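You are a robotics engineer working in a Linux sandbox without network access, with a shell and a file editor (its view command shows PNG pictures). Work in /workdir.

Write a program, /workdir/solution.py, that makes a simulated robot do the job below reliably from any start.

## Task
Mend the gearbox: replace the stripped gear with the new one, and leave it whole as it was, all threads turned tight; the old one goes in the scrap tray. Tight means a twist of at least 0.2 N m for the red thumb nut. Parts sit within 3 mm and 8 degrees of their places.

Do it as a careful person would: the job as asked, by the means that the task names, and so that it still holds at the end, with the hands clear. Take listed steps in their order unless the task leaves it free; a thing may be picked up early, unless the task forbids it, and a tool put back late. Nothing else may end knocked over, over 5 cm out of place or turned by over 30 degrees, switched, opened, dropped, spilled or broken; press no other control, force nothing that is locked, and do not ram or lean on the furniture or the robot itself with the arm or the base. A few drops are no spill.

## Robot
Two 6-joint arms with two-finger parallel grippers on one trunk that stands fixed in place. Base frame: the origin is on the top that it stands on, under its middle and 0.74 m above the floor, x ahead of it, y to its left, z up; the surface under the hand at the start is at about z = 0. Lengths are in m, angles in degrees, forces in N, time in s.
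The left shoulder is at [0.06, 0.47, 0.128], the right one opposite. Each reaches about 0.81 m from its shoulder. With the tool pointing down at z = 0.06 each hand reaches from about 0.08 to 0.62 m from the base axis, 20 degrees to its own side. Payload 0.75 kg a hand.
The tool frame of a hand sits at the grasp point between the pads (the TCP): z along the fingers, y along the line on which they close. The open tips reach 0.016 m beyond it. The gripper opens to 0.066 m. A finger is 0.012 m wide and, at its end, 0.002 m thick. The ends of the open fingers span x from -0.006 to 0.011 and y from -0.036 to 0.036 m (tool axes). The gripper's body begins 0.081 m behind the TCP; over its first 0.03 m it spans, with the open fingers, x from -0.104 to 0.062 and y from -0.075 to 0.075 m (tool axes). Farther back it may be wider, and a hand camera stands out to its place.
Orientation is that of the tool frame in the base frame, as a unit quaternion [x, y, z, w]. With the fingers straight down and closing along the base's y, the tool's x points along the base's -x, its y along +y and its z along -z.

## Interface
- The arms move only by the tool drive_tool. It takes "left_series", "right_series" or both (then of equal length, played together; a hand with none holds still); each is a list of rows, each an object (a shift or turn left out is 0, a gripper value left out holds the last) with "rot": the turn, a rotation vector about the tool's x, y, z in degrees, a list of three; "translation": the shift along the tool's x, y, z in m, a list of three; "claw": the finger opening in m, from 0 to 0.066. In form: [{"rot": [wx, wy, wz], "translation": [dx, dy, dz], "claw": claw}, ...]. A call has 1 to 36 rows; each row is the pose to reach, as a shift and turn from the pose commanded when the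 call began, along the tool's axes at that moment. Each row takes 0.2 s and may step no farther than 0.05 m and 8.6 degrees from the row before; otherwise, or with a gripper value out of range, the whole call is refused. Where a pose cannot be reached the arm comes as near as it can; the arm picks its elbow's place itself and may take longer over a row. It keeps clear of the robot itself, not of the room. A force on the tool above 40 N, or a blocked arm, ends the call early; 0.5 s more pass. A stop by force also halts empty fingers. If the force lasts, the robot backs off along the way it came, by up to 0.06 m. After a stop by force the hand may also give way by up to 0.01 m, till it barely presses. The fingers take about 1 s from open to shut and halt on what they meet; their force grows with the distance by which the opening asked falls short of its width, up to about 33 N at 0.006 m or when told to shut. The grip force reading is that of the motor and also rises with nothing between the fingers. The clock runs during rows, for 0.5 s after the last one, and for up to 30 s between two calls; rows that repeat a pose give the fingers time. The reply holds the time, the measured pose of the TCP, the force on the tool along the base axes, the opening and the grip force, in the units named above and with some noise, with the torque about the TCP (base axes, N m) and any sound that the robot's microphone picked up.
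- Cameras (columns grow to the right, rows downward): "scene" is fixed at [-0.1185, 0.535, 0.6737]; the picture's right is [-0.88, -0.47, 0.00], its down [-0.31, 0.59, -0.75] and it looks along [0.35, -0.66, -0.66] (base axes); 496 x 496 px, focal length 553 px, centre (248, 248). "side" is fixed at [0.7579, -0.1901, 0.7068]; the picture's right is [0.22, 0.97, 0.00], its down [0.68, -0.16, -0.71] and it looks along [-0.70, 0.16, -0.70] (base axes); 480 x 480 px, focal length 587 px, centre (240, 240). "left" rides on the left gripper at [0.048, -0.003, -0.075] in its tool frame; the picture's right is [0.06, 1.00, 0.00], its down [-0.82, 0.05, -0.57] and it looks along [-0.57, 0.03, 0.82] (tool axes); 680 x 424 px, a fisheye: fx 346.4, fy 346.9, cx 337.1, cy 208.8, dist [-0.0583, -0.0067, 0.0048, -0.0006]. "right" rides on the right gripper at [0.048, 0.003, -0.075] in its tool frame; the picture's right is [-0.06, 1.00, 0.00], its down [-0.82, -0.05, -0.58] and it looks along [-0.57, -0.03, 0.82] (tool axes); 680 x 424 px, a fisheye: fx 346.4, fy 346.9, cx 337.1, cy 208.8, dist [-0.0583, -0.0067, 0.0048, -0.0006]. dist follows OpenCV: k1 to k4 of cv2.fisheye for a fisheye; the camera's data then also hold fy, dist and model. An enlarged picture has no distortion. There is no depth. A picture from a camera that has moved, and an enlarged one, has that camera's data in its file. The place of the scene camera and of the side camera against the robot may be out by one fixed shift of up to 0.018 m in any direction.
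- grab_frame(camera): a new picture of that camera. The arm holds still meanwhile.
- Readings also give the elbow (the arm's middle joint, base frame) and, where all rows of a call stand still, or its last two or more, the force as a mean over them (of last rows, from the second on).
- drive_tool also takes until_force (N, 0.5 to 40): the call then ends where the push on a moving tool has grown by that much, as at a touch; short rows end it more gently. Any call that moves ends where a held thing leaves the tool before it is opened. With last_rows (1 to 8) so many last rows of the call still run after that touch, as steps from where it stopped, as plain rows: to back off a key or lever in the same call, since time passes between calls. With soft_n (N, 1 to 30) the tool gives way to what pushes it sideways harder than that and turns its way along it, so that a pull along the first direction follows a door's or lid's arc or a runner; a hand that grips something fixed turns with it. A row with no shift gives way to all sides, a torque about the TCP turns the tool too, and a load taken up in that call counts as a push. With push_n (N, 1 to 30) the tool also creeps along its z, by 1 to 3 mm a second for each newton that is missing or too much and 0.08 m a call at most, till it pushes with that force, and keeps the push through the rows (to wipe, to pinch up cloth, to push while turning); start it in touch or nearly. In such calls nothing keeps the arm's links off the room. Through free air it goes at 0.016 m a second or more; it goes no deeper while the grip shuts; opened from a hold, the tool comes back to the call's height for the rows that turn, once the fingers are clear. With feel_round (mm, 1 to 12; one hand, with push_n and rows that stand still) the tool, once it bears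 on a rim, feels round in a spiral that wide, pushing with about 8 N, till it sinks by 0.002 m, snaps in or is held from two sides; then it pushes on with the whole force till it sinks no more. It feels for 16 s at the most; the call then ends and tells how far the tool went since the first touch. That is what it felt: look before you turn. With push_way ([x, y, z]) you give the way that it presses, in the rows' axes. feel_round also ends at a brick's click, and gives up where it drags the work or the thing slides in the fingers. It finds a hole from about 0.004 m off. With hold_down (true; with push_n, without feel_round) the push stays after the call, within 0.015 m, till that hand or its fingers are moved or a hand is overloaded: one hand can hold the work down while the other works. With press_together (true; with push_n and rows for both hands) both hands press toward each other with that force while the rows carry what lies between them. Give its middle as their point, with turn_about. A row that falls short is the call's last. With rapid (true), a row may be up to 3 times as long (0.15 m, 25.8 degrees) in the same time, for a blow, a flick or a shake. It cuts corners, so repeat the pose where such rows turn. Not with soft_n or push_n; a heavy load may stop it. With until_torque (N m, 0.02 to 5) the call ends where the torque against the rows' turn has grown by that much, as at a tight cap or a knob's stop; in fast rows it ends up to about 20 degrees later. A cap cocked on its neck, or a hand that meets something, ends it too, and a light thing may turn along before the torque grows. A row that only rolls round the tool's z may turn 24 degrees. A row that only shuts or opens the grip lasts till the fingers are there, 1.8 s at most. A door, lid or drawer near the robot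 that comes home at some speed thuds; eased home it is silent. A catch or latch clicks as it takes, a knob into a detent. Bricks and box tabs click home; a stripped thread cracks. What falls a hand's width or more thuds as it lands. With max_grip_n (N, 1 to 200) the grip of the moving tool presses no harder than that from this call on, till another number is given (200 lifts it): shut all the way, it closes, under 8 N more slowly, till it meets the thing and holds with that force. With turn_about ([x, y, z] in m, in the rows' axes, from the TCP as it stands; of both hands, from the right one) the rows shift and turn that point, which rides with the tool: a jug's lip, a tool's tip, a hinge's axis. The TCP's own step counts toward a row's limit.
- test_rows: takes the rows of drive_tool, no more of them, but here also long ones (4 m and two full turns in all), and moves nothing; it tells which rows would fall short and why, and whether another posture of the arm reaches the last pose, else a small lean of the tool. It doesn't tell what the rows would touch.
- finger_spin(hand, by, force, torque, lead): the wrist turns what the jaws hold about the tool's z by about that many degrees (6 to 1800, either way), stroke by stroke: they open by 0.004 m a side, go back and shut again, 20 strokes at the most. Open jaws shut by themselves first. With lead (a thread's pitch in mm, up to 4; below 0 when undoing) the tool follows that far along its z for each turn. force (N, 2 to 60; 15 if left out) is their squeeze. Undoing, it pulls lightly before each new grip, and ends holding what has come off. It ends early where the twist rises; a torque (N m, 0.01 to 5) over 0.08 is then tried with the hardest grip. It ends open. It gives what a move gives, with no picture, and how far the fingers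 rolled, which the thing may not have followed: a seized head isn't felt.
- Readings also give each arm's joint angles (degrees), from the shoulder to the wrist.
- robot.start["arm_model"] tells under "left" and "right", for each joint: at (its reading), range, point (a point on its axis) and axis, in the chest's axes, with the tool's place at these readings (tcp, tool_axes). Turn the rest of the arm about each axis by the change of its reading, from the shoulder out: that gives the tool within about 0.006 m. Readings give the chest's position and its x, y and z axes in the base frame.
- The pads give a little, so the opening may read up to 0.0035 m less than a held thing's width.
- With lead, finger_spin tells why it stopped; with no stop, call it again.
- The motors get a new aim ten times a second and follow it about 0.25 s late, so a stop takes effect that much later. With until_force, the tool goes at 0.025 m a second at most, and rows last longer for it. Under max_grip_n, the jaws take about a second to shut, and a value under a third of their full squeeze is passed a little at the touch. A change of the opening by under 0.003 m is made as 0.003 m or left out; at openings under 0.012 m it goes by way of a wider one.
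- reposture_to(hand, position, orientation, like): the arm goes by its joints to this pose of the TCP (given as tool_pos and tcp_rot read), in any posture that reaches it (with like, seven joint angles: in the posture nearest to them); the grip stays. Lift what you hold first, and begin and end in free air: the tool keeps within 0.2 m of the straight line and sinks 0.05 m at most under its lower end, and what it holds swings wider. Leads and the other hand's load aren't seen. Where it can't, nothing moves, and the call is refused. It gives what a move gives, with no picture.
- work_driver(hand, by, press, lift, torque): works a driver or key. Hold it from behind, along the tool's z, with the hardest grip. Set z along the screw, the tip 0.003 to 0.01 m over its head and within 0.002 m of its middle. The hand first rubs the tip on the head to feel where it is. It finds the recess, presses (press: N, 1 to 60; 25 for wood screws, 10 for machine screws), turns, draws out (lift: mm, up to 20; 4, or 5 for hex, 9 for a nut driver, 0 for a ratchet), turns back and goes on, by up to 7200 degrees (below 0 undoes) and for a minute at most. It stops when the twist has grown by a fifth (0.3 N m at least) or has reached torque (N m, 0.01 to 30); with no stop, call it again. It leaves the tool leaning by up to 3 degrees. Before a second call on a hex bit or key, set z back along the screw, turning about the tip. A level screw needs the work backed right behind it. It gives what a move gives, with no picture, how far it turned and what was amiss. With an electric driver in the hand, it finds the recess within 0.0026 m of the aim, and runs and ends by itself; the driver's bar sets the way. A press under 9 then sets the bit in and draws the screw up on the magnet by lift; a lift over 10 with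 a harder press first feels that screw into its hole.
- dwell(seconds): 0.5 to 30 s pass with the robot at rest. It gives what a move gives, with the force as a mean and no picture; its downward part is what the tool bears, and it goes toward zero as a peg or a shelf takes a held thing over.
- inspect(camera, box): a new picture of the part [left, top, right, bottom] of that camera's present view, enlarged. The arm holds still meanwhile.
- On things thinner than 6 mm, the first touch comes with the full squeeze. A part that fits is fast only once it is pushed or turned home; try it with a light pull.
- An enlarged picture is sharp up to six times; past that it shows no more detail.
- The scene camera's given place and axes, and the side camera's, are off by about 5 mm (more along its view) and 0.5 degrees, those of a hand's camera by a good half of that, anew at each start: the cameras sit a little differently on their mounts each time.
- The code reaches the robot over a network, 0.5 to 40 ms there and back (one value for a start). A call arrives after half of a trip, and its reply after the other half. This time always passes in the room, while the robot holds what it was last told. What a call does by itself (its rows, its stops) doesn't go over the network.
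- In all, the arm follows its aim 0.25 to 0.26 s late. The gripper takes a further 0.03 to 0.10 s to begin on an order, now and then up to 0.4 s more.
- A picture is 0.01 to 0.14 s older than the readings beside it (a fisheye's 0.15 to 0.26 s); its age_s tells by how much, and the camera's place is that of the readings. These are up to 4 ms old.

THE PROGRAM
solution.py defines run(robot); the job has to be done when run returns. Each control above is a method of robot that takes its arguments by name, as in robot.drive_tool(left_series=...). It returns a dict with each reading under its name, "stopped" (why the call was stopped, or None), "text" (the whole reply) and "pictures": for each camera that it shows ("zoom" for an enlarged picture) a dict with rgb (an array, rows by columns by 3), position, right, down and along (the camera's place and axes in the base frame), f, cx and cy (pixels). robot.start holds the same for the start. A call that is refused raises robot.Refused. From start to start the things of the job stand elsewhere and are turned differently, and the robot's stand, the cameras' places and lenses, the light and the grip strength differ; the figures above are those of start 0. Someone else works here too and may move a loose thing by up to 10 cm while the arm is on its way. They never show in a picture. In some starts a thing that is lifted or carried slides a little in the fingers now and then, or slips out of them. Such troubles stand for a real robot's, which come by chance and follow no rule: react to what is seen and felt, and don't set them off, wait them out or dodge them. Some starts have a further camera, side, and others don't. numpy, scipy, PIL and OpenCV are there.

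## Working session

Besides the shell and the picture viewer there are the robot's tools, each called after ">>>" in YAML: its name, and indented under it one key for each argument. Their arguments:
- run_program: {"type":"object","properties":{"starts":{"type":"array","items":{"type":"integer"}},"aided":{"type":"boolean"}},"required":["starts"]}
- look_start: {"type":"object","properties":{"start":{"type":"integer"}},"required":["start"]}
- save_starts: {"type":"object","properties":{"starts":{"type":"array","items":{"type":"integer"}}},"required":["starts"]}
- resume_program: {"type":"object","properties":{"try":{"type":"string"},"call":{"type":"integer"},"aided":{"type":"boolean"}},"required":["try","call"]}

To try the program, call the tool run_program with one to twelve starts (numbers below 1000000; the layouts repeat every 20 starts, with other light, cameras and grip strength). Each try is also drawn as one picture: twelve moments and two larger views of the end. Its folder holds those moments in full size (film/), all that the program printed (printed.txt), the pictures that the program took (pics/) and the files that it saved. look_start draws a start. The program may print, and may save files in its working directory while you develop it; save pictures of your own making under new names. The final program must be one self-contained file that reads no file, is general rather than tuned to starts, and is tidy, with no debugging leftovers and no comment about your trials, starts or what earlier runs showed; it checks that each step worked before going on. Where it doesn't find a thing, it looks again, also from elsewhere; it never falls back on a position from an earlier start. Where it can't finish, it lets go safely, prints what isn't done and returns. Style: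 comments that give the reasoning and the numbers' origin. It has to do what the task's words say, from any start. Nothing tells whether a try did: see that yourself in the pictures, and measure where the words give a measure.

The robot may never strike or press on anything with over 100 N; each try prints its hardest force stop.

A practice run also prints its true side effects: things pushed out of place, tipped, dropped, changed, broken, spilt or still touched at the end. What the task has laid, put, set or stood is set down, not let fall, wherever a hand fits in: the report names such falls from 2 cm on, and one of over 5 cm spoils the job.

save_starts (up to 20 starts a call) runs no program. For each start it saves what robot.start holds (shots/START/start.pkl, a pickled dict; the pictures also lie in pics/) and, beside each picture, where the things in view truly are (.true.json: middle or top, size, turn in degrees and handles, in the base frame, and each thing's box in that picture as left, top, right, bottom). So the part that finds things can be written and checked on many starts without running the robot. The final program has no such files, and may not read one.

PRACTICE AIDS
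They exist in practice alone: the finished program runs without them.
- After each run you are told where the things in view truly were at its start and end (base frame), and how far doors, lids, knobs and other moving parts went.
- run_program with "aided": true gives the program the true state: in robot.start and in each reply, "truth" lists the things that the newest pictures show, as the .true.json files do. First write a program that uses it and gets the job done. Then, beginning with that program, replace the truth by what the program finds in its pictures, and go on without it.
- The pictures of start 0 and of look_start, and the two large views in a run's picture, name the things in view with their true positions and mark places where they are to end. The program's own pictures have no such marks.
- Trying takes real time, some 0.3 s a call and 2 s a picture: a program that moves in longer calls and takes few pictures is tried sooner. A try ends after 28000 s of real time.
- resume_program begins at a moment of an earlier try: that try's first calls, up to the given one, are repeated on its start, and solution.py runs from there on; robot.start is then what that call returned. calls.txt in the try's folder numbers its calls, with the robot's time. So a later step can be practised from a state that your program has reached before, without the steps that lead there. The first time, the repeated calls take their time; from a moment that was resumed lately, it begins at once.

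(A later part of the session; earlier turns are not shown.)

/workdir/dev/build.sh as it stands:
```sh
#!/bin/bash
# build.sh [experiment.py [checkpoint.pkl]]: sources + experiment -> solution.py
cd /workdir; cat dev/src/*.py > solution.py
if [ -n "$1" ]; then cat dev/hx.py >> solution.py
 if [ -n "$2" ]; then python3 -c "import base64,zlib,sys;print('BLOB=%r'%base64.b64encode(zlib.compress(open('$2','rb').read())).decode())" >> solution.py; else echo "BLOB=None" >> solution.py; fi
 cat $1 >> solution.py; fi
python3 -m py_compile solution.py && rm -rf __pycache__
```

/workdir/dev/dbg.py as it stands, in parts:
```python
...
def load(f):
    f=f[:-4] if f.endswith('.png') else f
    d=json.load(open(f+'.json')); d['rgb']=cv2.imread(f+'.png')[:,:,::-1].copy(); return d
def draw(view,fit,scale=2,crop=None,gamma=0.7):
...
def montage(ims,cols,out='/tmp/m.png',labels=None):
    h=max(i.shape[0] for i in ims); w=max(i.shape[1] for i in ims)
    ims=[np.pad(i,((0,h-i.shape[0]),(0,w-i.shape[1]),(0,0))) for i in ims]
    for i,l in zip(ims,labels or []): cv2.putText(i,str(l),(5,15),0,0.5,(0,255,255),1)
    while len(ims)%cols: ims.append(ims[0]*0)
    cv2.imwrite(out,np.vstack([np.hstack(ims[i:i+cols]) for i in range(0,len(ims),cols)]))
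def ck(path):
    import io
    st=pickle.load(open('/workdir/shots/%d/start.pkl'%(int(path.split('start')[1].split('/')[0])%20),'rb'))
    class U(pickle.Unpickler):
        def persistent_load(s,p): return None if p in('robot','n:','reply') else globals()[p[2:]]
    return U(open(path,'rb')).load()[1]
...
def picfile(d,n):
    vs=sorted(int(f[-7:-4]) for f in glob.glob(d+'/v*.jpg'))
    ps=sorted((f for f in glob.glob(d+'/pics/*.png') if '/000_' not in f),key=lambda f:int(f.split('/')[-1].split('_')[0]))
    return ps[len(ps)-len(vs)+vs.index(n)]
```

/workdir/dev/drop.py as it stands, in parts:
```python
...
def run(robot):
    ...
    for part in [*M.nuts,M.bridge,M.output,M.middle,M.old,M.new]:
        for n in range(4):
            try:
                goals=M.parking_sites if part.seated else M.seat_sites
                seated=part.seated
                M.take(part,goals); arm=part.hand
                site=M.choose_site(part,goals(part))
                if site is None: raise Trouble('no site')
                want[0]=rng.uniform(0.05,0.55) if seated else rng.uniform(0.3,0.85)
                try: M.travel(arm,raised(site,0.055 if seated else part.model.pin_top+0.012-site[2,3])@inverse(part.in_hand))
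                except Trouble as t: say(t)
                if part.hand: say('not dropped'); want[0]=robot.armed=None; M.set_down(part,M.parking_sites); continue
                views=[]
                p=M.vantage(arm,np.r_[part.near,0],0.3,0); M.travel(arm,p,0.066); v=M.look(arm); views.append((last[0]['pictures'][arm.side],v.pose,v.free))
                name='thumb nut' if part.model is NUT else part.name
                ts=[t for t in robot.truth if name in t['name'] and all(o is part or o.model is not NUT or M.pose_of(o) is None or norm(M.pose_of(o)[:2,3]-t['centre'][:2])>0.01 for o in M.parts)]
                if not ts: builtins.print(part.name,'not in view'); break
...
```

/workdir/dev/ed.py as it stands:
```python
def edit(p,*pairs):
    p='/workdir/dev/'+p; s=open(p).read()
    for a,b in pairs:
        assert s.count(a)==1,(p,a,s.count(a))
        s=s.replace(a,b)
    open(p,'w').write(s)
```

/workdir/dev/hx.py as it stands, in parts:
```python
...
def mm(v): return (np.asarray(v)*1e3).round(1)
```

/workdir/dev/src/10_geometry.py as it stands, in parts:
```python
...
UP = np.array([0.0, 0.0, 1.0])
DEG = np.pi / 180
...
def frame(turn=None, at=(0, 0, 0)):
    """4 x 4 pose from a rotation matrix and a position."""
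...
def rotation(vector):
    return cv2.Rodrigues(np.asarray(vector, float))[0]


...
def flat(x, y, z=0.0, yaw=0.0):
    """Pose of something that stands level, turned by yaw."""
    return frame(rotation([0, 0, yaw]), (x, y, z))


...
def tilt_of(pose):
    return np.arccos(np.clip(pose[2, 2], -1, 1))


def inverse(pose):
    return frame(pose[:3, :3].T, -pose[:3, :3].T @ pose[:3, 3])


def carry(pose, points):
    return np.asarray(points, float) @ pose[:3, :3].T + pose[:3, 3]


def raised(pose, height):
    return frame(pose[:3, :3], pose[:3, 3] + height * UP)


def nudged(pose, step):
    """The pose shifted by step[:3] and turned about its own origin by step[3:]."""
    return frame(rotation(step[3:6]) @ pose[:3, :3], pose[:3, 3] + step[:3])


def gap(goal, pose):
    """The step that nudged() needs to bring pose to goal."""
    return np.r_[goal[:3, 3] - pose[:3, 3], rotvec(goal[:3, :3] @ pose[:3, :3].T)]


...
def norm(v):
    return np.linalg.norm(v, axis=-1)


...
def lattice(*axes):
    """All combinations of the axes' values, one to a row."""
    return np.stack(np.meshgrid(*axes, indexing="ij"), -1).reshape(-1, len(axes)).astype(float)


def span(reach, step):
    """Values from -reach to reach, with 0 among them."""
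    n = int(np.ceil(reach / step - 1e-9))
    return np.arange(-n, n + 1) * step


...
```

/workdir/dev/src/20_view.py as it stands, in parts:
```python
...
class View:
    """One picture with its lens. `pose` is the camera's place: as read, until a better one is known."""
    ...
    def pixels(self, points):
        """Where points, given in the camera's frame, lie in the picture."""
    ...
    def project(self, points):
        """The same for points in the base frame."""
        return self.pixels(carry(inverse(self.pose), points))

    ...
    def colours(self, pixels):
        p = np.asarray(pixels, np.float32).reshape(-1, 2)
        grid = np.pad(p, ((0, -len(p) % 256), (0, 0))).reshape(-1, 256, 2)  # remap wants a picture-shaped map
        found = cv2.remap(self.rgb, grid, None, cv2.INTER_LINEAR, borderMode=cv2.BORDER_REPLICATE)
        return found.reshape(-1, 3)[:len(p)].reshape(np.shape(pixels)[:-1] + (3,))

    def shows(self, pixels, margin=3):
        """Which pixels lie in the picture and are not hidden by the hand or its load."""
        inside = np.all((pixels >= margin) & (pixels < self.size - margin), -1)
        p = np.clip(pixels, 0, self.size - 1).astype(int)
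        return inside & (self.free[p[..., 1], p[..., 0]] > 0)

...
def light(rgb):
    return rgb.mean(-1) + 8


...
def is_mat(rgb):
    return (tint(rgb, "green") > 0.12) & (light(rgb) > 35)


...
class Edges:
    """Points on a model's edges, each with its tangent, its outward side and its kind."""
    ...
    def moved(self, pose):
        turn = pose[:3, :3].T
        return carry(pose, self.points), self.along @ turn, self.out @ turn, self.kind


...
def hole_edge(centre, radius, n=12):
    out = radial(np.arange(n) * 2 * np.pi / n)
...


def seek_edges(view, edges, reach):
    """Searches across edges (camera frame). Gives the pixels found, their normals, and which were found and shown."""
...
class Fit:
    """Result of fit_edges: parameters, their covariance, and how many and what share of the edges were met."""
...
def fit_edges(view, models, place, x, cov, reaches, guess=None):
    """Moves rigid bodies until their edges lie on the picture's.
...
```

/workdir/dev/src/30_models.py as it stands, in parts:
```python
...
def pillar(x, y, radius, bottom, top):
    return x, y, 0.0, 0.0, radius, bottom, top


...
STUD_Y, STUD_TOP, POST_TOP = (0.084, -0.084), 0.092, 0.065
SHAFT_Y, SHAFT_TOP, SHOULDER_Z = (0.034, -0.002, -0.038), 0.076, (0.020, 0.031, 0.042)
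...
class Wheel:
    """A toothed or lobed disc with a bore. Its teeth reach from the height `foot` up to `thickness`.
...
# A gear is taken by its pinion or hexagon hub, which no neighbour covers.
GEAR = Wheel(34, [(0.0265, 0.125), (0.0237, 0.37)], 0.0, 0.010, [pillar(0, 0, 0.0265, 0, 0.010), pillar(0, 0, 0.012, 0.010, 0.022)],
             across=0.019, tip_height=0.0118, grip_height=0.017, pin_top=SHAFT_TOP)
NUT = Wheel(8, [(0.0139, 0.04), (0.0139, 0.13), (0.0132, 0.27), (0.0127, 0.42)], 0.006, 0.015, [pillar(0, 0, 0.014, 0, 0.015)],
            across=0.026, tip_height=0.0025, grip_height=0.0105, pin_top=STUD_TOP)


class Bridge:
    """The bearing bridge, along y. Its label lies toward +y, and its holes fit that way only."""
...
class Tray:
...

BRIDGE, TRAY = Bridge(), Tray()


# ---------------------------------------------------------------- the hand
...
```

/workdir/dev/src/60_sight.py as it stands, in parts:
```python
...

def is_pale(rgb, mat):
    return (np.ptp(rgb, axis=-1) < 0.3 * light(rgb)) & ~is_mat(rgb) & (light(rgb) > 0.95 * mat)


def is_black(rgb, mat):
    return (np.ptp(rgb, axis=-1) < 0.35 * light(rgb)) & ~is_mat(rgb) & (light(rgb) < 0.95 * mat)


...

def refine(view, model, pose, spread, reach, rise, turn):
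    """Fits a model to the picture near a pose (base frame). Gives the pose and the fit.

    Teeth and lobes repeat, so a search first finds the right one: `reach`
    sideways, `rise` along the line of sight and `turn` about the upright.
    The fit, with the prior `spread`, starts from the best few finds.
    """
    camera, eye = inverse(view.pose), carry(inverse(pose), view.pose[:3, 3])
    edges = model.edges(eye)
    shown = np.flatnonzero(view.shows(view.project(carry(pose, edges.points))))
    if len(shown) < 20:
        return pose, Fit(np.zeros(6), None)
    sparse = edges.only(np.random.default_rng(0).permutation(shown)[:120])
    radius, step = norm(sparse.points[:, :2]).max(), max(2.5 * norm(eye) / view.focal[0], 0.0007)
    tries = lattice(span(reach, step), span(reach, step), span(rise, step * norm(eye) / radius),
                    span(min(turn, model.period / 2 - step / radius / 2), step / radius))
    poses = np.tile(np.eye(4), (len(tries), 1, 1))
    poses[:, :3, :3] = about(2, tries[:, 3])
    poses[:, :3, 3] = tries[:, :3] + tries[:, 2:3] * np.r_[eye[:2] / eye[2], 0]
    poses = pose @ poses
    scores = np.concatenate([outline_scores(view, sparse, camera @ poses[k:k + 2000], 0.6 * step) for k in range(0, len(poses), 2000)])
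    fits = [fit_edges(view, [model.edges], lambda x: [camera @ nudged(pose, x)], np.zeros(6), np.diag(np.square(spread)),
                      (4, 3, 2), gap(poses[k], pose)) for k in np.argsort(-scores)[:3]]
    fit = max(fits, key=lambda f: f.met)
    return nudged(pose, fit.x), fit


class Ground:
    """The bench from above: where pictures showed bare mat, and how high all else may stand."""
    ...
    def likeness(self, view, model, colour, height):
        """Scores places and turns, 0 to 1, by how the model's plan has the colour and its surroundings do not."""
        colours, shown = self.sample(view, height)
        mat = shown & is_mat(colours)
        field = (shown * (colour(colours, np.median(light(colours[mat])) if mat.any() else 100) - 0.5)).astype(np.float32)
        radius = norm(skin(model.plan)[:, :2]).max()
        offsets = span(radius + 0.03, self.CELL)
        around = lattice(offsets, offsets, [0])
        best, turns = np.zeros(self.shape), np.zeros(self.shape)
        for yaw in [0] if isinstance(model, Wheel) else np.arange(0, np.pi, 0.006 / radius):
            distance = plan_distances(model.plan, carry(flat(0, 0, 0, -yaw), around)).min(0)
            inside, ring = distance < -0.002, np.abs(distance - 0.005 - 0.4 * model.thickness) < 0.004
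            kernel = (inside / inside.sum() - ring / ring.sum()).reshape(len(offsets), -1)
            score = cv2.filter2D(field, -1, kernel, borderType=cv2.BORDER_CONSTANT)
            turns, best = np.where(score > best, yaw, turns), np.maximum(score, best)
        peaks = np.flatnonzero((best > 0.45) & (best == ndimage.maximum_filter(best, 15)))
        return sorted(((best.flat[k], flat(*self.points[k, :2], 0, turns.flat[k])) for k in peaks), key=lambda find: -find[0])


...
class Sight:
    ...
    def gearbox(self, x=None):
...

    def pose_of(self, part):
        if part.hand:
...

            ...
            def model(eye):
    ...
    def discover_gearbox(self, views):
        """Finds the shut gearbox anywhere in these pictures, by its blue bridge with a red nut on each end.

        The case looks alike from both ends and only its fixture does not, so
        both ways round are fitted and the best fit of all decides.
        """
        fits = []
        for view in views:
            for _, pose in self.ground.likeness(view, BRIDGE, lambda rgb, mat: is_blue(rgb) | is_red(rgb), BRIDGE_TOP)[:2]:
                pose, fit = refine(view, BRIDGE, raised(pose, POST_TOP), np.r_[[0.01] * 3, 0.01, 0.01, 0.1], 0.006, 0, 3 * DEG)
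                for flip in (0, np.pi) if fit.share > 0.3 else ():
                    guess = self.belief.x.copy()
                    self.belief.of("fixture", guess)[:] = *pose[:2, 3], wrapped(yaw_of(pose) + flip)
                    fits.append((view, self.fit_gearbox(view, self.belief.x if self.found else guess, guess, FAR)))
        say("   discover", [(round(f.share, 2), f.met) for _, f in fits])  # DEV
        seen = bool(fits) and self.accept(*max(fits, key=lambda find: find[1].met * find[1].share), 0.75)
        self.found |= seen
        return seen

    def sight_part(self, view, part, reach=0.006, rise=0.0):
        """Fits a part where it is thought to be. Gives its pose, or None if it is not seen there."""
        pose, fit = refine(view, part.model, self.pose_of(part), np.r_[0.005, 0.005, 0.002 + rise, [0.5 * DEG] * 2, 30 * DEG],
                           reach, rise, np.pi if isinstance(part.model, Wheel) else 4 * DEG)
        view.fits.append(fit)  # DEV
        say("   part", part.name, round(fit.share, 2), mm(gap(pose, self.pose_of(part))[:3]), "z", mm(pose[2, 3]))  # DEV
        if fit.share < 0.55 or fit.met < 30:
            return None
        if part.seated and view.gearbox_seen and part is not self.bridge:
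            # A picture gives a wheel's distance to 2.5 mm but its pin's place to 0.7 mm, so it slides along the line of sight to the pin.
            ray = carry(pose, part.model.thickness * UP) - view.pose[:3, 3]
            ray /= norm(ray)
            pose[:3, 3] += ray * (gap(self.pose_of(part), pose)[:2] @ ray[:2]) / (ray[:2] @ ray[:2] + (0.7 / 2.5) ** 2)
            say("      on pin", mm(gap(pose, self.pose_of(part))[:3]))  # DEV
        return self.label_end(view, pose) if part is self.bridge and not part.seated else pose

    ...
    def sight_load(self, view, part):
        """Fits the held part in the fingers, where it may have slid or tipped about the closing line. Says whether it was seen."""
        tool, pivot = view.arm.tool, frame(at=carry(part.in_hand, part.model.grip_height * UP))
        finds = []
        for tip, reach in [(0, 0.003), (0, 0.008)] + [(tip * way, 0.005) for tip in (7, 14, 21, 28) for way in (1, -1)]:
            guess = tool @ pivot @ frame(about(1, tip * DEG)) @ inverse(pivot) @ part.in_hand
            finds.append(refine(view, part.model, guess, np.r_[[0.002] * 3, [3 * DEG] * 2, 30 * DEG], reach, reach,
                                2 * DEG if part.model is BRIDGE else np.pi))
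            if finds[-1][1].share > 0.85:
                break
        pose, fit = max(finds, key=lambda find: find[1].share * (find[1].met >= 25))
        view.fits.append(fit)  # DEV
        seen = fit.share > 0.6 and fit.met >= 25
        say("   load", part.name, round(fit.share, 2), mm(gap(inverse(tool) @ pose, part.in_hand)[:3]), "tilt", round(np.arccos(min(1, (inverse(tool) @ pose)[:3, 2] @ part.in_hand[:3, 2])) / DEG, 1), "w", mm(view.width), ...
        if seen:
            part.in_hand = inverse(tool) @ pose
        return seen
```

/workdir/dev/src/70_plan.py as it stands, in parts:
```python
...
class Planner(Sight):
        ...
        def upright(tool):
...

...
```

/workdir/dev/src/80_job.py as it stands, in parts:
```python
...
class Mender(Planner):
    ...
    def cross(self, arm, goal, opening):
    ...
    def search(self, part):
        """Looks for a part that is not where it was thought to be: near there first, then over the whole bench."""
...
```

View /tmp/m.png

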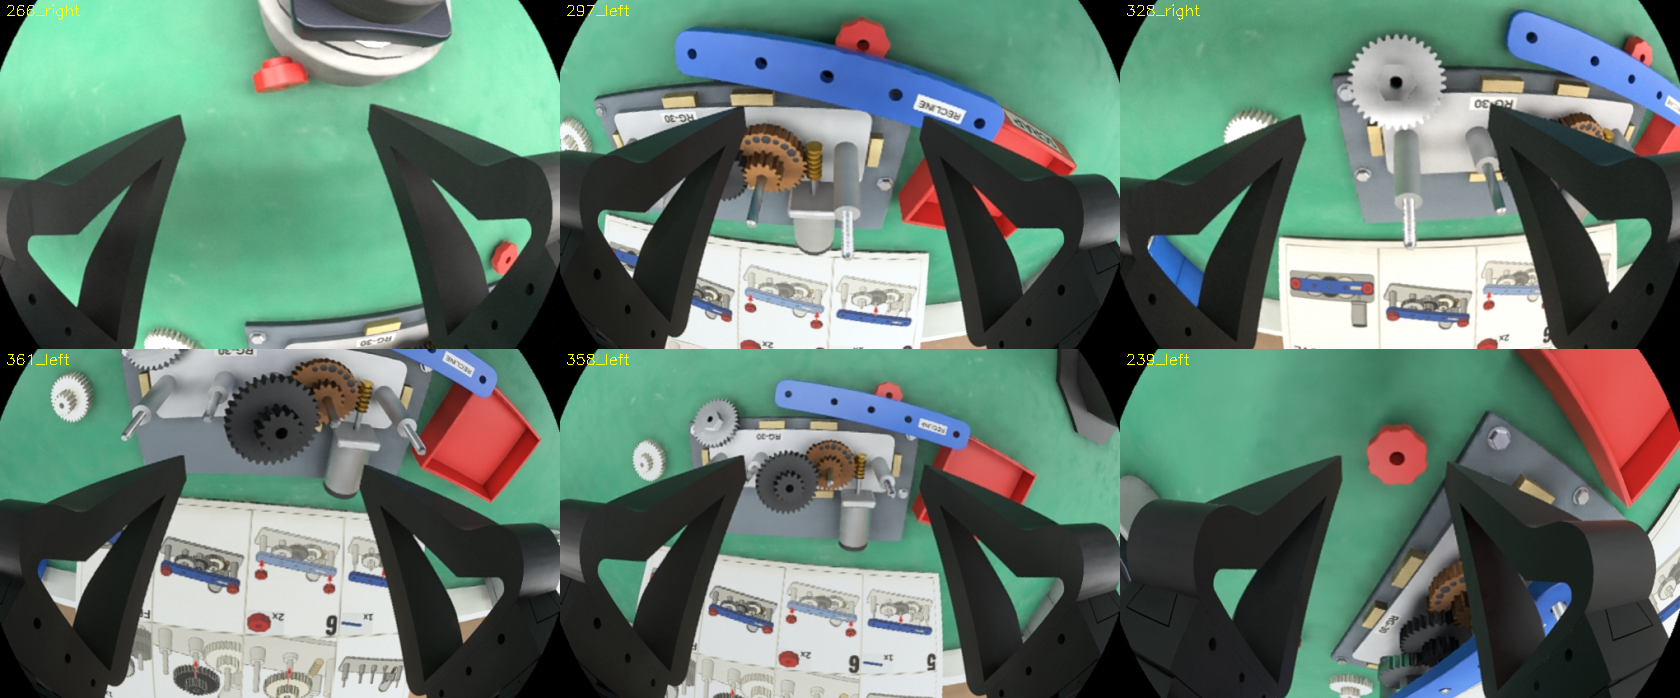

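```bash
cd /workdir; sed -i 's/rng.uniform(0.3,0.85)/rng.uniform(0.15,0.7)/' dev/drop.py; dev/build.sh /workdir/dev/drop.py /workdir/runs/035_start42/ck_03.pkl
```

```text
(no output)
```

>>> resume_program:
  try: "runs/035_start42"
  call: 166
  aided: true

```text
start 42: the program ran to its end; ended at 872 s after 260 calls; force stops 0; side effects: none; picture: runs/037_start42/film.png
truly, at the start (base frame, m): new gear middle [0.307, -0.239, 0.011], turned 139.0 degrees; middle gear middle [0.2, -0.052, 0.042], turned -90.0 degrees; output gear middle [0.2, -0.088, 0.053], turned -90.0 degrees; bearing bridge middle [0.2, -0.05, 0.07], turned -90.0 degrees; red thumb nut middle [0.2, 0.034, 0.081], turned -90.0 degrees; red thumb nut middle [0.2, -0.134, 0.081], turned -90.0 degrees; stripped gear middle [0.2, -0.016, 0.031], turned -90.0 degrees; scrap tray top [0.209, 0.219, 0.004], turned -57.0 degrees; leaflet middle [0.464, -0.039, 0.133], turned -90.0 degrees; gearbox case middle [0.231, -0.05, 0.05], turned -90.0 degrees; scrap tray middle [0.209, 0.219, 0.015], turned -57.0 degrees
truly, at the end (base frame, m): new gear middle [0.275, -0.247, 0.011], turned 125.0 degrees; middle gear middle [0.202, -0.058, 0.081], turned -82.0 degrees; output gear middle [0.273, -0.103, 0.022], turned -146.0 degrees; bearing bridge middle [0.105, -0.124, 0.005], turned -67.0 degrees; red thumb nut middle [0.197, 0.094, 0.008], turned 40.0 degrees; red thumb nut middle [0.225, -0.219, 0.008], turned -136.0 degrees; stripped gear middle [0.2, -0.016, 0.031], turned -90.0 degrees; scrap tray top [0.209, 0.219, 0.004], turned -57.0 degrees; gearbox case middle [0.231, -0.05, 0.05], turned -90.0 degrees; leaflet middle [0.464, -0.039, 0.133], turned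 -90.0 degrees; limit switch middle [0.378, 0.545, 0.013], turned -90.0 degrees; parts bin middle [0.45, 0.5, 0.043], turned -92.0 degrees; scrap tray middle [0.209, 0.219, 0.015], turned -57.0 degrees; parts bin middle [0.45, -0.6, 0.043], turned -88.0 degrees; hex bolt middle [0.419, -0.63, 0.009], turned -87.0 degrees
first  from [-0. 84.] to [ 48. 143.   8.] tilt 0 foot 0.0
first  from [ 17. 101.] to [-11. 160.   8.] tilt 0 foot 0.0
first  from [-1. 85.] to [ -9. 144.   8.] tilt 0 foot 0.0
first  from [ -0. 101.] to [ -8. 146.   8.] tilt 0 foot 0.0
second from [  1. -81.] to [  19. -167.    8.] tilt 180 foot 0.0
bridge from [ -54. -110.] to [-100.  -72.    5.] tilt 180 foot 0.0
output from [  27. -129.] to [ 68. -51.  22.] tilt 143 foot -0.007
middle from [ 35. -82.] to [-3. -6. 81.] tilt 36 foot 0.055
stripped gear trouble the stripped gear is not where it was
new ge from [ 67. -42.] to [ 113. -146.   11.] tilt 0 foot 0.0
new gear trouble the new gear is not where it was
```

```bash
cd /workdir; dev/build.sh /workdir/dev/drop.py /workdir/runs/033_start33/ck_03.pkl
```

```text
(no output)
```

>>> resume_program:
  try: "runs/033_start33"
  call: 169
  aided: true

```text
start 33: the program ran to its end; ended at 705 s after 153 calls; force stops 0; side effects: none; picture: runs/038_start33/film.png
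truly, at the start (base frame, m): new gear middle [0.326, -0.234, 0.011], turned -116.0 degrees; middle gear middle [0.35, -0.052, 0.042], turned -90.0 degrees; output gear middle [0.35, -0.088, 0.053], turned -90.0 degrees; bearing bridge middle [0.35, -0.05, 0.07], turned -90.0 degrees; red thumb nut middle [0.35, 0.034, 0.081], turned -90.0 degrees; red thumb nut middle [0.35, -0.134, 0.081], turned -90.0 degrees; stripped gear middle [0.35, -0.016, 0.031], turned -90.0 degrees; scrap tray top [0.276, 0.212, 0.004], turned -87.0 degrees; gearbox case middle [0.381, -0.05, 0.05], turned -90.0 degrees; scrap tray middle [0.276, 0.212, 0.015], turned -87.0 degrees; leaflet middle [0.583, 0.023, 0.133], turned -89.0 degrees
truly, at the end (base frame, m): new gear middle [0.239, -0.058, 0.011], turned -81.0 degrees; middle gear middle [0.35, -0.052, 0.042], turned -90.0 degrees; output gear middle [0.35, -0.088, 0.053], turned -90.0 degrees; bearing bridge middle [0.35, -0.05, 0.07], turned -90.0 degrees; red thumb nut middle [0.242, 0.019, 0.008], turned -14.0 degrees; red thumb nut middle [0.228, -0.248, 0.008], turned 32.0 degrees; stripped gear middle [0.35, -0.016, 0.031], turned -90.0 degrees; scrap tray top [0.276, 0.212, 0.004], turned -87.0 degrees; gearbox case middle [0.381, -0.05, 0.05], turned -90.0 degrees; scrap tray middle [0.276, 0.212, 0.015], turned -87.0 degrees; leaflet middle [0.583, 0.023, 0.133], turned -89.0 degrees; parts bin middle [0.6, 0.5, 0.043], turned -92.0 degrees
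first  from [-39.  88.] to [-96. 113.   8.] tilt 0 foot 0.0
first  from [-14.  85.] to [-110.   72.    8.] tilt 180 foot 0.0
second from [-27. -84.] to [-61. -79.   8.] tilt 0 foot 0.0
second from [ -9. -86.] to [-121. -195.    8.] tilt 180 foot 0.0
bridge from [-65.  -4.] to [-1.  4. 70.] tilt 0 foot 0.065
output gear trouble no hand can take the output gear
middle gear trouble no hand can take the middle gear
stripped gear trouble no hand can take the stripped gear
new gear trouble no site
```

```bash
cd /workdir; dev/build.sh /workdir/dev/drop.py /workdir/runs/035_start58/ck_03.pkl
```

```text
(no output)
```

>>> resume_program:
  try: "runs/035_start58"
  call: 162
  aided: true

```text
start 58: the program ran to its end; ended at 699 s after 157 calls; force stops 0; side effects: none; picture: runs/039_start58/film.png
truly, at the start (base frame, m): new gear middle [0.211, -0.153, 0.011], turned 7.0 degrees; middle gear middle [0.25, -0.002, 0.042], turned -90.0 degrees; output gear middle [0.25, -0.038, 0.053], turned -90.0 degrees; bearing bridge middle [0.25, 0.0, 0.07], turned -90.0 degrees; red thumb nut middle [0.25, 0.084, 0.081], turned -90.0 degrees; red thumb nut middle [0.25, -0.084, 0.081], turned -90.0 degrees; stripped gear middle [0.25, 0.034, 0.031], turned -90.0 degrees; scrap tray top [0.276, 0.252, 0.004], turned -63.0 degrees; gearbox case middle [0.281, 0.0, 0.05], turned -90.0 degrees; scrap tray middle [0.276, 0.252, 0.015], turned -63.0 degrees; leaflet middle [0.509, 0.016, 0.133], turned -92.0 degrees
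truly, at the end (base frame, m): new gear middle [0.139, -0.201, 0.011], turned 5.0 degrees; middle gear middle [0.25, -0.002, 0.042], turned -90.0 degrees; output gear middle [0.25, -0.038, 0.053], turned -90.0 degrees; bearing bridge middle [0.25, 0.0, 0.07], turned -90.0 degrees; red thumb nut middle [0.172, 0.133, 0.008], turned -41.0 degrees; red thumb nut middle [0.326, -0.18, 0.008], turned -162.0 degrees; stripped gear middle [0.25, 0.034, 0.031], turned -90.0 degrees; scrap tray top [0.276, 0.252, 0.004], turned -63.0 degrees; gearbox case middle [0.281, 0.0, 0.05], turned -90.0 degrees; scrap tray middle [0.276, 0.252, 0.015], turned -63.0 degrees; parts bin middle [0.5, 0.55, 0.043], turned -92.0 degrees; leaflet middle [0.509, 0.016, 0.133], turned -92.0 degrees
first  from [-34. 132.] to [-69. 181.   8.] tilt 0 foot 0.0
first  from [-35. 131.] to [-68. 181.   8.] tilt 0 foot 0.0
first  from [-10. 100.] to [-79. 134.   8.] tilt 180 foot 0.0
second from [  0. -85.] to [  76. -179.    8.] tilt 180 foot 0.0
bridge from [-17. -28.] to [-0.  1. 70.] tilt 0 foot 0.065
output gear trouble no hand can take the output gear
middle gear trouble no hand can take the middle gear
stripped gear trouble no hand can take the stripped gear
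new gear trouble no site
```

```bash
cd /workdir; cat > /tmp/a.py <<'E'
exec(open('/workdir/dev/dbg.py').read())
# brightness of plate / black gear / mat / case in the views taken for the middle gear
import re
for d in sorted(glob.glob('runs/03[35]_*')):
    L=open(d+'/log.txt').read()
    m=re.search(r'set_down middle gear.*?\n(?:.*\n)*?\[(\d+) \d+\]    part middle gear',L)
    if not m: continue
    n=int(m.group(1)); im=cv2.imread(picfile(d,n))[:,:,::-1].astype(np.float32)
    mat=np.median(light(im[:150][is_mat(im[:150])]))
    v=View(load(picfile(d,n)))
    # gear: darkest blob near the middle top
    patch=light(im[70:130,300:380]); 
    # plate from survey picture
    M=ck(d+'/ck_01.pkl'); out=[]
    for k in sorted(int(f[-7:-4]) for f in glob.glob(d+'/v*.jpg'))[6:9]:
        p=load(picfile(d,k)); w=View(p); at=w.project(carry(M.gearbox(),[(0.07,y,0.008) for y in (-0.08,-0.05,-0.02)]))
        if w.shows(at).all() and at[:,1].max()<140:
            i=p['rgb'].astype(np.float32); out.append(round(float(np.median(light(w.colours(at)))/np.median(light(i[:150][is_mat(i[:150])]))),2))
    print(d[5:],'mat %d'%mat,'gear',(np.percentile(patch,[25,50,75])/mat).round(2),'plate',out)
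E
python3 /tmp/a.py
```

```text
033_start20 mat 141 gear [0.47 0.54 0.57] plate [0.99]
033_start25 mat 139 gear [0.5  0.59 0.64] plate [0.98]
033_start26 mat 139 gear [0.57 0.66 0.69] plate [0.97]
033_start33 mat 132 gear [0.53 0.67 0.71] plate []
033_start34 mat 117 gear [0.61 0.7  0.74] plate []
033_start37 mat 147 gear [0.47 0.56 0.59] plate [0.97]
033_start39 mat 139 gear [0.53 0.61 0.66] plate [0.96, 0.95]
033_start41 mat 143 gear [0.52 0.6  0.65] plate []
035_start42 mat 135 gear [0.48 0.55 0.58] plate []
035_start43 mat 157 gear [0.48 0.55 0.61] plate [0.99]
035_start47 mat 124 gear [0.5  0.57 0.61] plate []
035_start48 mat 173 gear [0.68 0.74 0.78] plate []
035_start51 mat 164 gear [0.66 0.71 0.76] plate [1.03]
035_start52 mat 92 gear [0.73 0.8  0.87] plate [1.17]
035_start54 mat 112 gear [0.49 0.57 0.67] plate []
035_start58 mat 114 gear [0.49 0.6  0.64] plate []
```

```bash
cd /workdir/dev; cp -r src /tmp/src_035; python3 - <<'E'
exec(open('/workdir/dev/ed.py').read())
edit('src/60_sight.py',
('''def is_pale(rgb, mat):
    return (np.ptp(rgb, axis=-1) < 0.3 * light(rgb)) & ~is_mat(rgb) & (light(rgb) > 0.95 * mat)


def is_black(rgb, mat):
    return (np.ptp(rgb, axis=-1) < 0.35 * light(rgb)) & ~is_mat(rgb) & (light(rgb) < 0.95 * mat)
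''','''def is_grey(rgb):
    return (np.ptp(rgb, axis=-1) < 0.33 * light(rgb)) & ~is_mat(rgb)


# The fixture's grey plate is about as bright as the mat, and counts half for both of these.
def is_pale(rgb, mat):
    return is_grey(rgb) * np.interp(light(rgb) / mat, (0.7, 1.3), (0, 1))


def is_black(rgb, mat):
    return is_grey(rgb) * np.interp(light(rgb) / mat, (0.7, 1.3), (1, 0))
'''),
('''def refine(view, model, pose, spread, reach, rise, turn):
    """Fits a model to the picture near a pose (base frame). Gives the pose and the fit.

    Teeth and lobes repeat, so a search first finds the right one: `reach`
    sideways, `rise` along the line of sight and `turn` about the upright.
    The fit, with the prior `spread`, starts from the best few finds.
    """
    camera, eye = inverse(view.pose), carry(inverse(pose), view.pose[:3, 3])
    edges = model.edges(eye)
    shown = np.flatnonzero(view.shows(view.project(carry(pose, edges.points))))
    if len(shown) < 20:
        return pose, Fit(np.zeros(6), None)
''','''def scan(view, model, pose, reach, rise, turn):
    """The best three poses near one, as (score, pose): `reach` sideways, `rise` along the line of sight and `turn` about its axis."""
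    camera, eye = inverse(view.pose), carry(inverse(pose), view.pose[:3, 3])
    edges = model.edges(eye)
    shown = np.flatnonzero(view.shows(view.project(carry(pose, edges.points))))
    if len(shown) < 20:
        return []
'''),
('''    fits = [fit_edges(view, [model.edges], lambda x: [camera @ nudged(pose, x)], np.zeros(6), np.diag(np.square(spread)),
                      (4, 3, 2), gap(poses[k], pose)) for k in np.argsort(-scores)[:3]]
    fit = max(fits, key=lambda f: f.met)
    return nudged(pose, fit.x), fit
''','''    return [(scores[k], poses[k]) for k in np.argsort(-scores)[:3]]


def refine(view, model, guesses, spread, reach, rise, turn, reaches=(4, 3, 2)):
    """Fits a model to the picture near one of the guessed poses (base frame). Gives the pose and the fit.

    Teeth and lobes repeat, so a scan first finds the right one. The fit, with
    the prior `spread` about its guess, starts from the best few finds.
    """
    finds = [(score, start, guess) for guess in guesses for score, start in scan(view, model, guess, reach, rise, turn)]
    camera, best = inverse(view.pose), (guesses[0], Fit(np.zeros(6), None))
    for _, start, guess in sorted(finds, key=lambda find: -find[0])[:min(3 * len(guesses), 24)]:
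        fit = fit_edges(view, [model.edges], lambda x: [camera @ nudged(guess, x)], np.zeros(6), np.diag(np.square(spread)),
                        reaches, gap(start, guess))
        if fit.met > best[1].met:
            best = nudged(guess, fit.x), fit
    return best
'''),
("refine(view, BRIDGE, raised(pose, POST_TOP),","refine(view, BRIDGE, [raised(pose, POST_TOP)],"),
("refine(view, part.model, self.pose_of(part),","refine(view, part.model, [self.pose_of(part)],"),
("refine(view, part.model, guess,","refine(view, part.model, [guess],"),
("peaks = np.flatnonzero((best > 0.45)","peaks = np.flatnonzero((best > 0.3)"),
)
E
cat > /workdir/dev/fall.py <<'E'
exec(open('/workdir/dev/dbg.py').read())
def cases():
    for f in sorted(glob.glob('/workdir/runs/*/drops.pkl')):
        for k,d in enumerate(pickle.load(open(f,'rb'))):
            vs=[]
            for p,pose,free in d['views']:
                v=View(p); v.pose=pose; v.free=free; vs.append(v)
            d['views']=vs; d['id']=f.split('/')[3][:3]+'.%d'%k
            n=d['name']; d['model']=NUT if 'nut' in n else BRIDGE if n=='bridge' else GEAR
            d['colour']={'fir':is_red,'sec':is_red,'bri':is_blue,'out':is_pale,'new':is_pale,'mid':is_black,'str':is_brown}[n[:3]]
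            yield d
E
cat > /tmp/a.py <<'E'
exec(open('/workdir/dev/fall.py').read())
g=Ground()
for d in cases():
    at=np.array(d['truth']['centre']); out=[]
    for v in d['views']:
        px=v.project(at)
        if not v.shows(px[None])[0]: out.append('hid'); continue
        finds=sorted(((s,raised(p,h)) for h in (0.01,0.04,0.07) for s,p in g.likeness(v,d['model'],d['colour'],h)),key=lambda f:-f[0])
        dist=[norm(v.project(p[:3,3])-px)*norm(v.pose[:3,3]-at)/346 for s,p in finds]
        k=next((i for i,x in enumerate(dist) if x<0.015),None)
        out.append('none' if k is None else '#%d/%d s%.2f d%.0f h%.0f'%(k,len(finds),finds[k][0],dist[k]*1e3,finds[k][1][2,3]*1e3))
    print(d['id'],d['name'][:6],'z%.0f t%d'%(at[2]*1e3,d['truth']['tilt']),' | '.join(out))
E
time python3 /tmp/a.py
```

```text
037.0 first  z8 t0 #3/76 s1.00 d6 h10 | #0/20 s1.00 d6 h10 | #0/18 s1.00 d1 h10 | #0/16 s1.00 d4 h10
037.1 first  z8 t0 #3/71 s0.99 d6 h10 | #0/19 s1.00 d7 h10 | #0/18 s0.99 d5 h10 | #0/13 s0.90 d9 h10
037.2 first  z8 t0 #5/92 s0.99 d4 h10 | #0/18 s1.00 d9 h10 | #0/24 s1.00 d1 h10 | #0/15 s1.00 d5 h10
037.3 first  z8 t0 #4/74 s0.99 d7 h10 | #0/18 s1.00 d7 h10 | none | #0/13 s1.00 d7 h10
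037.4 second z8 t180 #0/148 s0.96 d5 h10 | #0/12 s1.00 d2 h10 | #0/11 s1.00 d4 h10 | #0/9 s1.00 d5 h10
037.5 bridge z5 t180 #0/35 s0.89 d8 h10 | #0/3 s0.76 d6 h10 | #0/5 s0.70 d6 h10 | #0/3 s0.92 d5 h10
037.6 output z22 t143 none | none | #0/15 s0.57 d11 h10 | #1/13 s0.52 d15 h10
037.7 middle z81 t36 #0/23 s0.74 d3 h40 | #0/12 s0.56 d5 h40 | #0/11 s0.73 d3 h70 | #0/12 s0.88 d4 h70
037.8 new ge z11 t0 hid | #0/10 s0.94 d4 h10 | #0/13 s0.89 d6 h10 | #0/12 s0.91 d6 h10
038.0 first  z8 t0 #0/124 s0.98 d4 h10 | #0/25 s1.00 d6 h10 | #0/17 s1.00 d3 h10 | #0/14 s1.00 d5 h10
038.1 first  z8 t180 hid | #0/29 s1.00 d4 h10 | #0/15 s1.00 d3 h10 | #0/14 s1.00 d2 h10
038.2 second z8 t0 #0/109 s1.00 d3 h10 | #0/18 s1.00 d3 h10 | #0/10 s1.00 d2 h10 | #0/17 s1.00 d6 h10
038.3 second z8 t180 hid | #0/15 s1.00 d4 h10 | #0/13 s1.00 d4 h10 | #0/13 s1.00 d3 h10
038.4 bridge z70 t0 #0/32 s0.72 d8 h70 | #0/8 s0.84 d3 h70 | #1/5 s0.64 d2 h70 | #1/4 s0.71 d9 h70
039.0 first  z8 t0 #0/73 s1.00 d2 h10 | #0/27 s1.00 d3 h10 | #0/20 s1.00 d3 h10 | #0/18 s1.00 d5 h10
039.1 first  z8 t0 #0/89 s1.00 d1 h10 | #0/34 s1.00 d4 h10 | #0/20 s1.00 d4 h10 | #0/21 s1.00 d5 h10
039.2 first  z8 t180 #8/82 s0.82 d3 h10 | #0/19 s1.00 d1 h10 | #0/16 s1.00 d1 h10 | #0/11 s1.00 d2 h10
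039.3 second z8 t180 #0/134 s0.93 d3 h10 | #0/12 s1.00 d3 h10 | #0/13 s1.00 d2 h10 | #0/14 s1.00 d2 h10
039.4 bridge z70 t0 #0/31 s0.85 d3 h70 | #0/6 s0.90 d0 h70 | #0/4 s0.69 d8 h70 | #1/4 s0.67 d5 h70
real	0m35.592s
user	0m49.124s
sys	0m1.158s
```

```bash
cd /workdir; cat > /tmp/a.py <<'E'
exec(open('/workdir/dev/fall.py').read())
ims=[];lab=[]
for d in cases():
    if d['id'] in ('037.6','037.7','037.4','037.0'):
        for v in d['views']:
            x,y=v.project(np.array(d['truth']['centre'])).astype(int)
            im=np.pad(v.rgb[:,:,::-1].astype('uint8'),((90,90),(90,90),(0,0)))[y:y+180,x:x+180]
            ims.append(cv2.resize(im,None,fx=1.25,fy=1.25)); lab.append(d['id'])
montage(ims,8,labels=lab)
E
python3 /tmp/a.py
```

```text
(no output)
```

View /tmp/m.png

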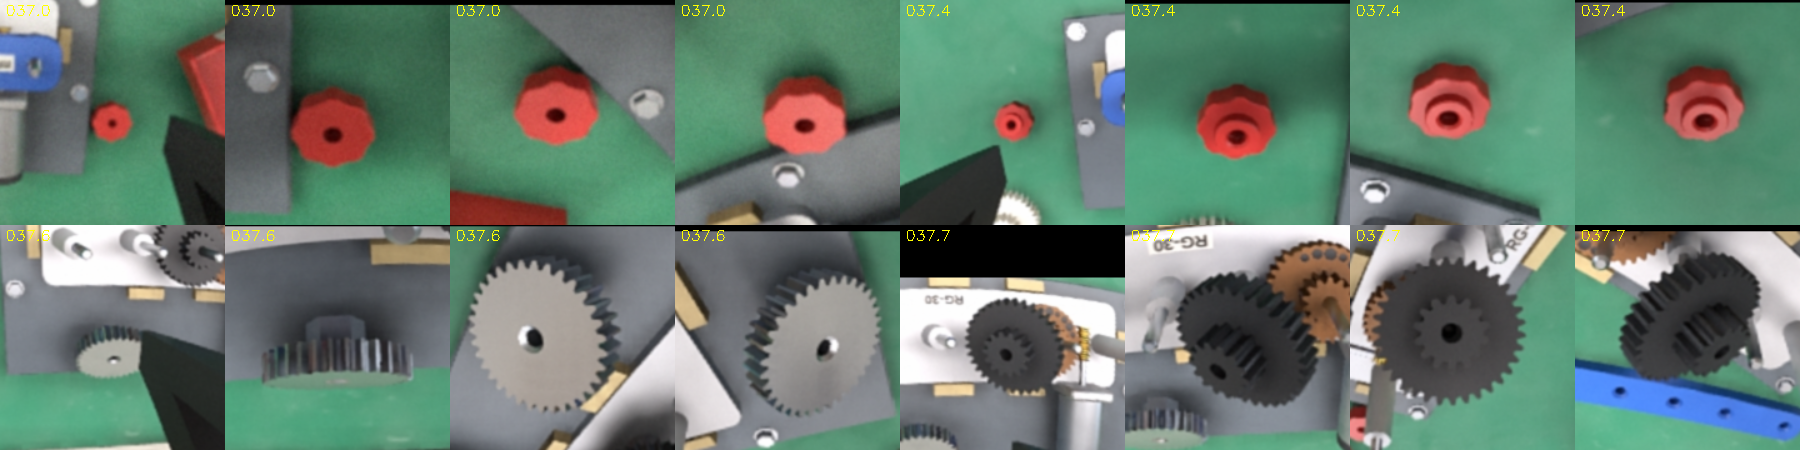

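```bash
cd /workdir/dev; python3 - <<'E'
exec(open('/workdir/dev/ed.py').read())
edit('src/30_models.py',
('''GEAR = Wheel(34, [(0.0265, 0.125), (0.0237, 0.37)], 0.0, 0.010, [pillar(0, 0, 0.0265, 0, 0.010), pillar(0, 0, 0.012, 0.010, 0.022)],
             across=0.019, tip_height=0.0118, grip_height=0.017, pin_top=SHAFT_TOP)
NUT = Wheel(8, [(0.0139, 0.04), (0.0139, 0.13), (0.0132, 0.27), (0.0127, 0.42)], 0.006, 0.015, [pillar(0, 0, 0.014, 0, 0.015)],
            across=0.026, tip_height=0.0025, grip_height=0.0105, pin_top=STUD_TOP)
''','''TEETH = 34, [(0.0265, 0.125), (0.0237, 0.37)]
LOBES = 8, [(0.0139, 0.04), (0.0139, 0.13), (0.0132, 0.27), (0.0127, 0.42)]
GEAR = Wheel(*TEETH, 0.0, 0.010, [pillar(0, 0, 0.0265, 0, 0.010), pillar(0, 0, 0.012, 0.010, 0.022)],
             across=0.019, tip_height=0.0118, grip_height=0.017, pin_top=SHAFT_TOP)
NUT = Wheel(*LOBES, 0.006, 0.015, [pillar(0, 0, 0.014, 0, 0.015)],
            across=0.026, tip_height=0.0025, grip_height=0.0105, pin_top=STUD_TOP)
# The same, fallen upside down: the gear stands on its hub and is taken by its rim, and the nut shows its collar.
GEAR.upturned = Wheel(*TEETH, 0.012, 0.022, [pillar(0, 0, 0.0265, 0, 0.022)],
                      across=0.0515, tip_height=0.0125, grip_height=0.017)
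NUT.upturned = Wheel(*LOBES, 0.0, 0.009, [pillar(0, 0, 0.014, 0, 0.009), pillar(0, 0, 0.007, 0.009, 0.015)],
                     across=0.026, tip_height=0.0015, grip_height=0.005)
'''),
("BRIDGE, TRAY = Bridge(), Tray()\n","BRIDGE, TRAY = Bridge(), Tray()\nBRIDGE.upturned = BRIDGE\n"))
E
cat > /tmp/a.py <<'E'
exec(open('/workdir/dev/fall.py').read())
g=Ground(); ims=[]; lab=[]
def bore(view,pose,model):
    e=Edges([Edges([hole_edge(model.height*UP,0.0033,24)]).moved(inverse(view.pose)@pose)])
    found,normal,valid,shown=seek_edges(view,e,3)
    return int((valid&(norm(found-view.pixels(e.points))<1.5)).sum())
sel=sys.argv[1:]
for d in cases():
    if d['model'] is BRIDGE or sel and d['id'] not in sel: continue
    at=np.array(d['truth']['centre']); out=[]; model=d['model']
    for v in d['views'][1:]:
        t0=time.time(); px=v.project(at); eye=v.pose[:3,3]
        finds=sorted(((s,raised(p,h)) for h in (0.01,0.04,0.07) for s,p in g.likeness(v,d['model'],d['colour'],h)),key=lambda f:-f[0])
        finds=[f for f in finds if norm(v.project(f[1][:3,3])-px)*norm(eye-at)/346<0.02]
        if not finds: out.append('none'); continue
        c=finds[0][1][:3,3]; s=(eye-c)/norm(eye-c); a=np.cross(UP,s); face=rotation(a/norm(a)*np.arccos(s[2]))
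        mid=(model.foot+model.thickness)/2
        G=[frame(face@rotation((*t,0)),c)@flat(0,0,-mid) for t in lattice(*[span(63*DEG,9*DEG)]*2) if norm(t)<64*DEG]
        pose,fit=refine(v,model,G,np.r_[[0.01]*3,[5*DEG]*3],0.008,0.015,np.pi,(6,4,3,2))
        up=model.upturned; pu=pose@flat(0,0,model.thickness-up.thickness)
        b=bore(v,pose,model),bore(v,pu,up)
        m,p=(model,pose) if b[0]>b[1] else (up,pu)
        out.append('%.2f/%d b%s t%.0f e%s %.0fs'%(fit.share,fit.met,b,tilt_of(pose)/DEG,mm(carry(p,m.height/2*UP)-at).round().astype(int),time.time()-t0))
        x,y=px.astype(int); ims.append(draw(v,fit,1.2,(x-90,y-90,x+90,y+90))); lab.append(d['id'])
    print(d['id'],d['name'][:6],'t%d'%(d['truth']['tilt']),' | '.join(out),flush=True)
montage(ims,9,labels=lab,out='/tmp/m%s.png'%sel[0])
E
(python3 /tmp/a.py 037.0 037.4 037.6 037.7 037.8 > /tmp/p1 & python3 /tmp/a.py 038.0 038.1 038.2 039.2 039.3 > /tmp/p2; wait); cat /tmp/p1 /tmp/p2
```

```text
Still running in the background as job /tmp/bash_jobs.1000/6678bbbce7e3 (pid 7451).
```

```bash
cat /tmp/p1 /tmp/p2; kill -- -$(cat /tmp/bash_jobs.1000/6678bbbce7e3/pid)
```

```text
037.0 first  t0 0.92/104 b(24, 10) t1 e[ 4 -2  1] 149s | 0.96/108 b(24, 9) t1 e[ 6 -2  0] 166s | 1.00/114 b(24, 9) t1 e[ 6 -1  0] 171s
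038.0 first  t0 1.00/114 b(24, 3) t2 e[ 2 -4  0] 187s | 0.95/108 b(24, 5) t2 e[ 3 -4 -1] 171s | 0.99/114 b(24, 8) t2 e[ 3 -2  1] 153s
```

```bash
cd /workdir/dev; python3 - <<'E'
exec(open('/workdir/dev/ed.py').read())
edit('src/60_sight.py',
('''def scan(view, model, pose, reach, rise, turn):
    """The best three poses near one, as (score, pose): `reach` sideways, `rise` along the line of sight and `turn` about its axis."""''',
'''def scan(view, model, pose, reach, rise, turn, grain=2.5):
    """The best three poses near one, as (score, pose), in steps of `grain` pixels.

    It searches `reach` sideways, `rise` along the line of sight and `turn` about the model's axis.
    """'''),
("max(2.5 * norm(eye)","max(grain * norm(eye)"))
s=open('/tmp/a.py').read()
s=s.replace("        pose,fit=refine(v,model,G,np.r_[[0.01]*3,[5*DEG]*3],0.008,0.015,np.pi,(6,4,3,2))",
"""        C=sorted((f for q in G for f in scan(v,model,q,0.008,0.012,0,5)[:1]),key=lambda f:-f[0])[:30]
        t1=time.time()
        pose,fit=refine(v,model,[p for _,p in C],np.r_[[0.01]*3,[5*DEG]*3],0.001,0.004,np.pi,(6,4,3,2))""").replace("%.0fs'%(","%.0f+%.0fs'%(").replace(",time.time()-t0))",",t1-t0,time.time()-t1))")
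open('/tmp/a.py','w').write(s)
E
cd /workdir; export OMP_NUM_THREADS=1 OPENBLAS_NUM_THREADS=1; (timeout 400 python3 /tmp/a.py 037.0 037.4 037.6 037.7 037.8 > /tmp/p1 & timeout 400 python3 /tmp/a.py 038.0 038.1 038.2 039.2 039.3 > /tmp/p2; wait); cat /tmp/p1 /tmp/p2
```

```text
037.0 first  t0 0.92/104 b(24, 10) t1 e[ 4 -2  1] 2+0s | 0.96/108 b(24, 9) t1 e[ 6 -2  0] 2+0s | 1.00/114 b(24, 9) t1 e[ 6 -1  0] 2+0s
037.4 second t180 0.81/92 b(9, 8) t0 e[ 6 -1 -6] 2+0s | 0.81/92 b(10, 12) t1 e[ 6 -1  1] 2+0s | 0.82/93 b(10, 12) t2 e[ 6 -1 -1] 2+1s
037.6 output t143 none | 0.84/149 b(0, 4) t37 e[ 6 -1  0] 2+0s | 0.82/136 b(0, 4) t37 e[ 6 -1  0] 2+0s
037.7 middle t36 0.89/148 b(24, 15) t36 e[ 6 -1 -1] 1+0s | 0.97/155 b(24, 9) t36 e[ 6 -1  0] 2+0s | 0.62/105 b(23, 15) t34 e[ 6 -2  0] 2+0s
037.8 new ge t0 0.96/170 b(24, 8) t0 e[ 6 -2  0] 2+0s | 0.98/182 b(24, 7) t0 e[ 6 -2 -1] 2+0s | 0.98/181 b(24, 9) t0 e[ 6 -2  0] 2+0s
038.0 first  t0 1.00/114 b(24, 3) t2 e[ 2 -4  0] 2+0s | 0.95/108 b(24, 5) t2 e[ 3 -4 -1] 2+0s | 0.99/114 b(24, 8) t2 e[ 3 -2  1] 2+0s
038.1 first  t180 0.45/44 b(15, 4) t23 e[ 0 -2 -3] 2+0s | 0.47/47 b(17, 11) t37 e[ 2 -4 -3] 2+0s | 0.70/80 b(10, 9) t2 e[ 3 -2 -6] 2+0s
038.2 second t0 1.00/113 b(24, 4) t0 e[ 0 -3  0] 2+1s | 0.96/110 b(24, 3) t2 e[ 0 -4  0] 2+1s | 0.99/113 b(24, 2) t0 e[ 0 -2  0] 2+1s
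039.2 first  t180 0.78/86 b(8, 19) t2 e[ 1 -1  1] 2+0s | 0.73/64 b(15, 9) t42 e[ 1  0 -4] 2+0s | 0.81/92 b(6, 12) t1 e[ 2 -1  1] 2+0s
039.3 second t180 0.51/55 b(15, 15) t19 e[-6 -1  3] 2+0s | 0.82/93 b(10, 15) t2 e[ 0 -1  1] 2+0s | 0.50/53 b(13, 8) t20 e[ 0 -1 -6] 2+0s
```

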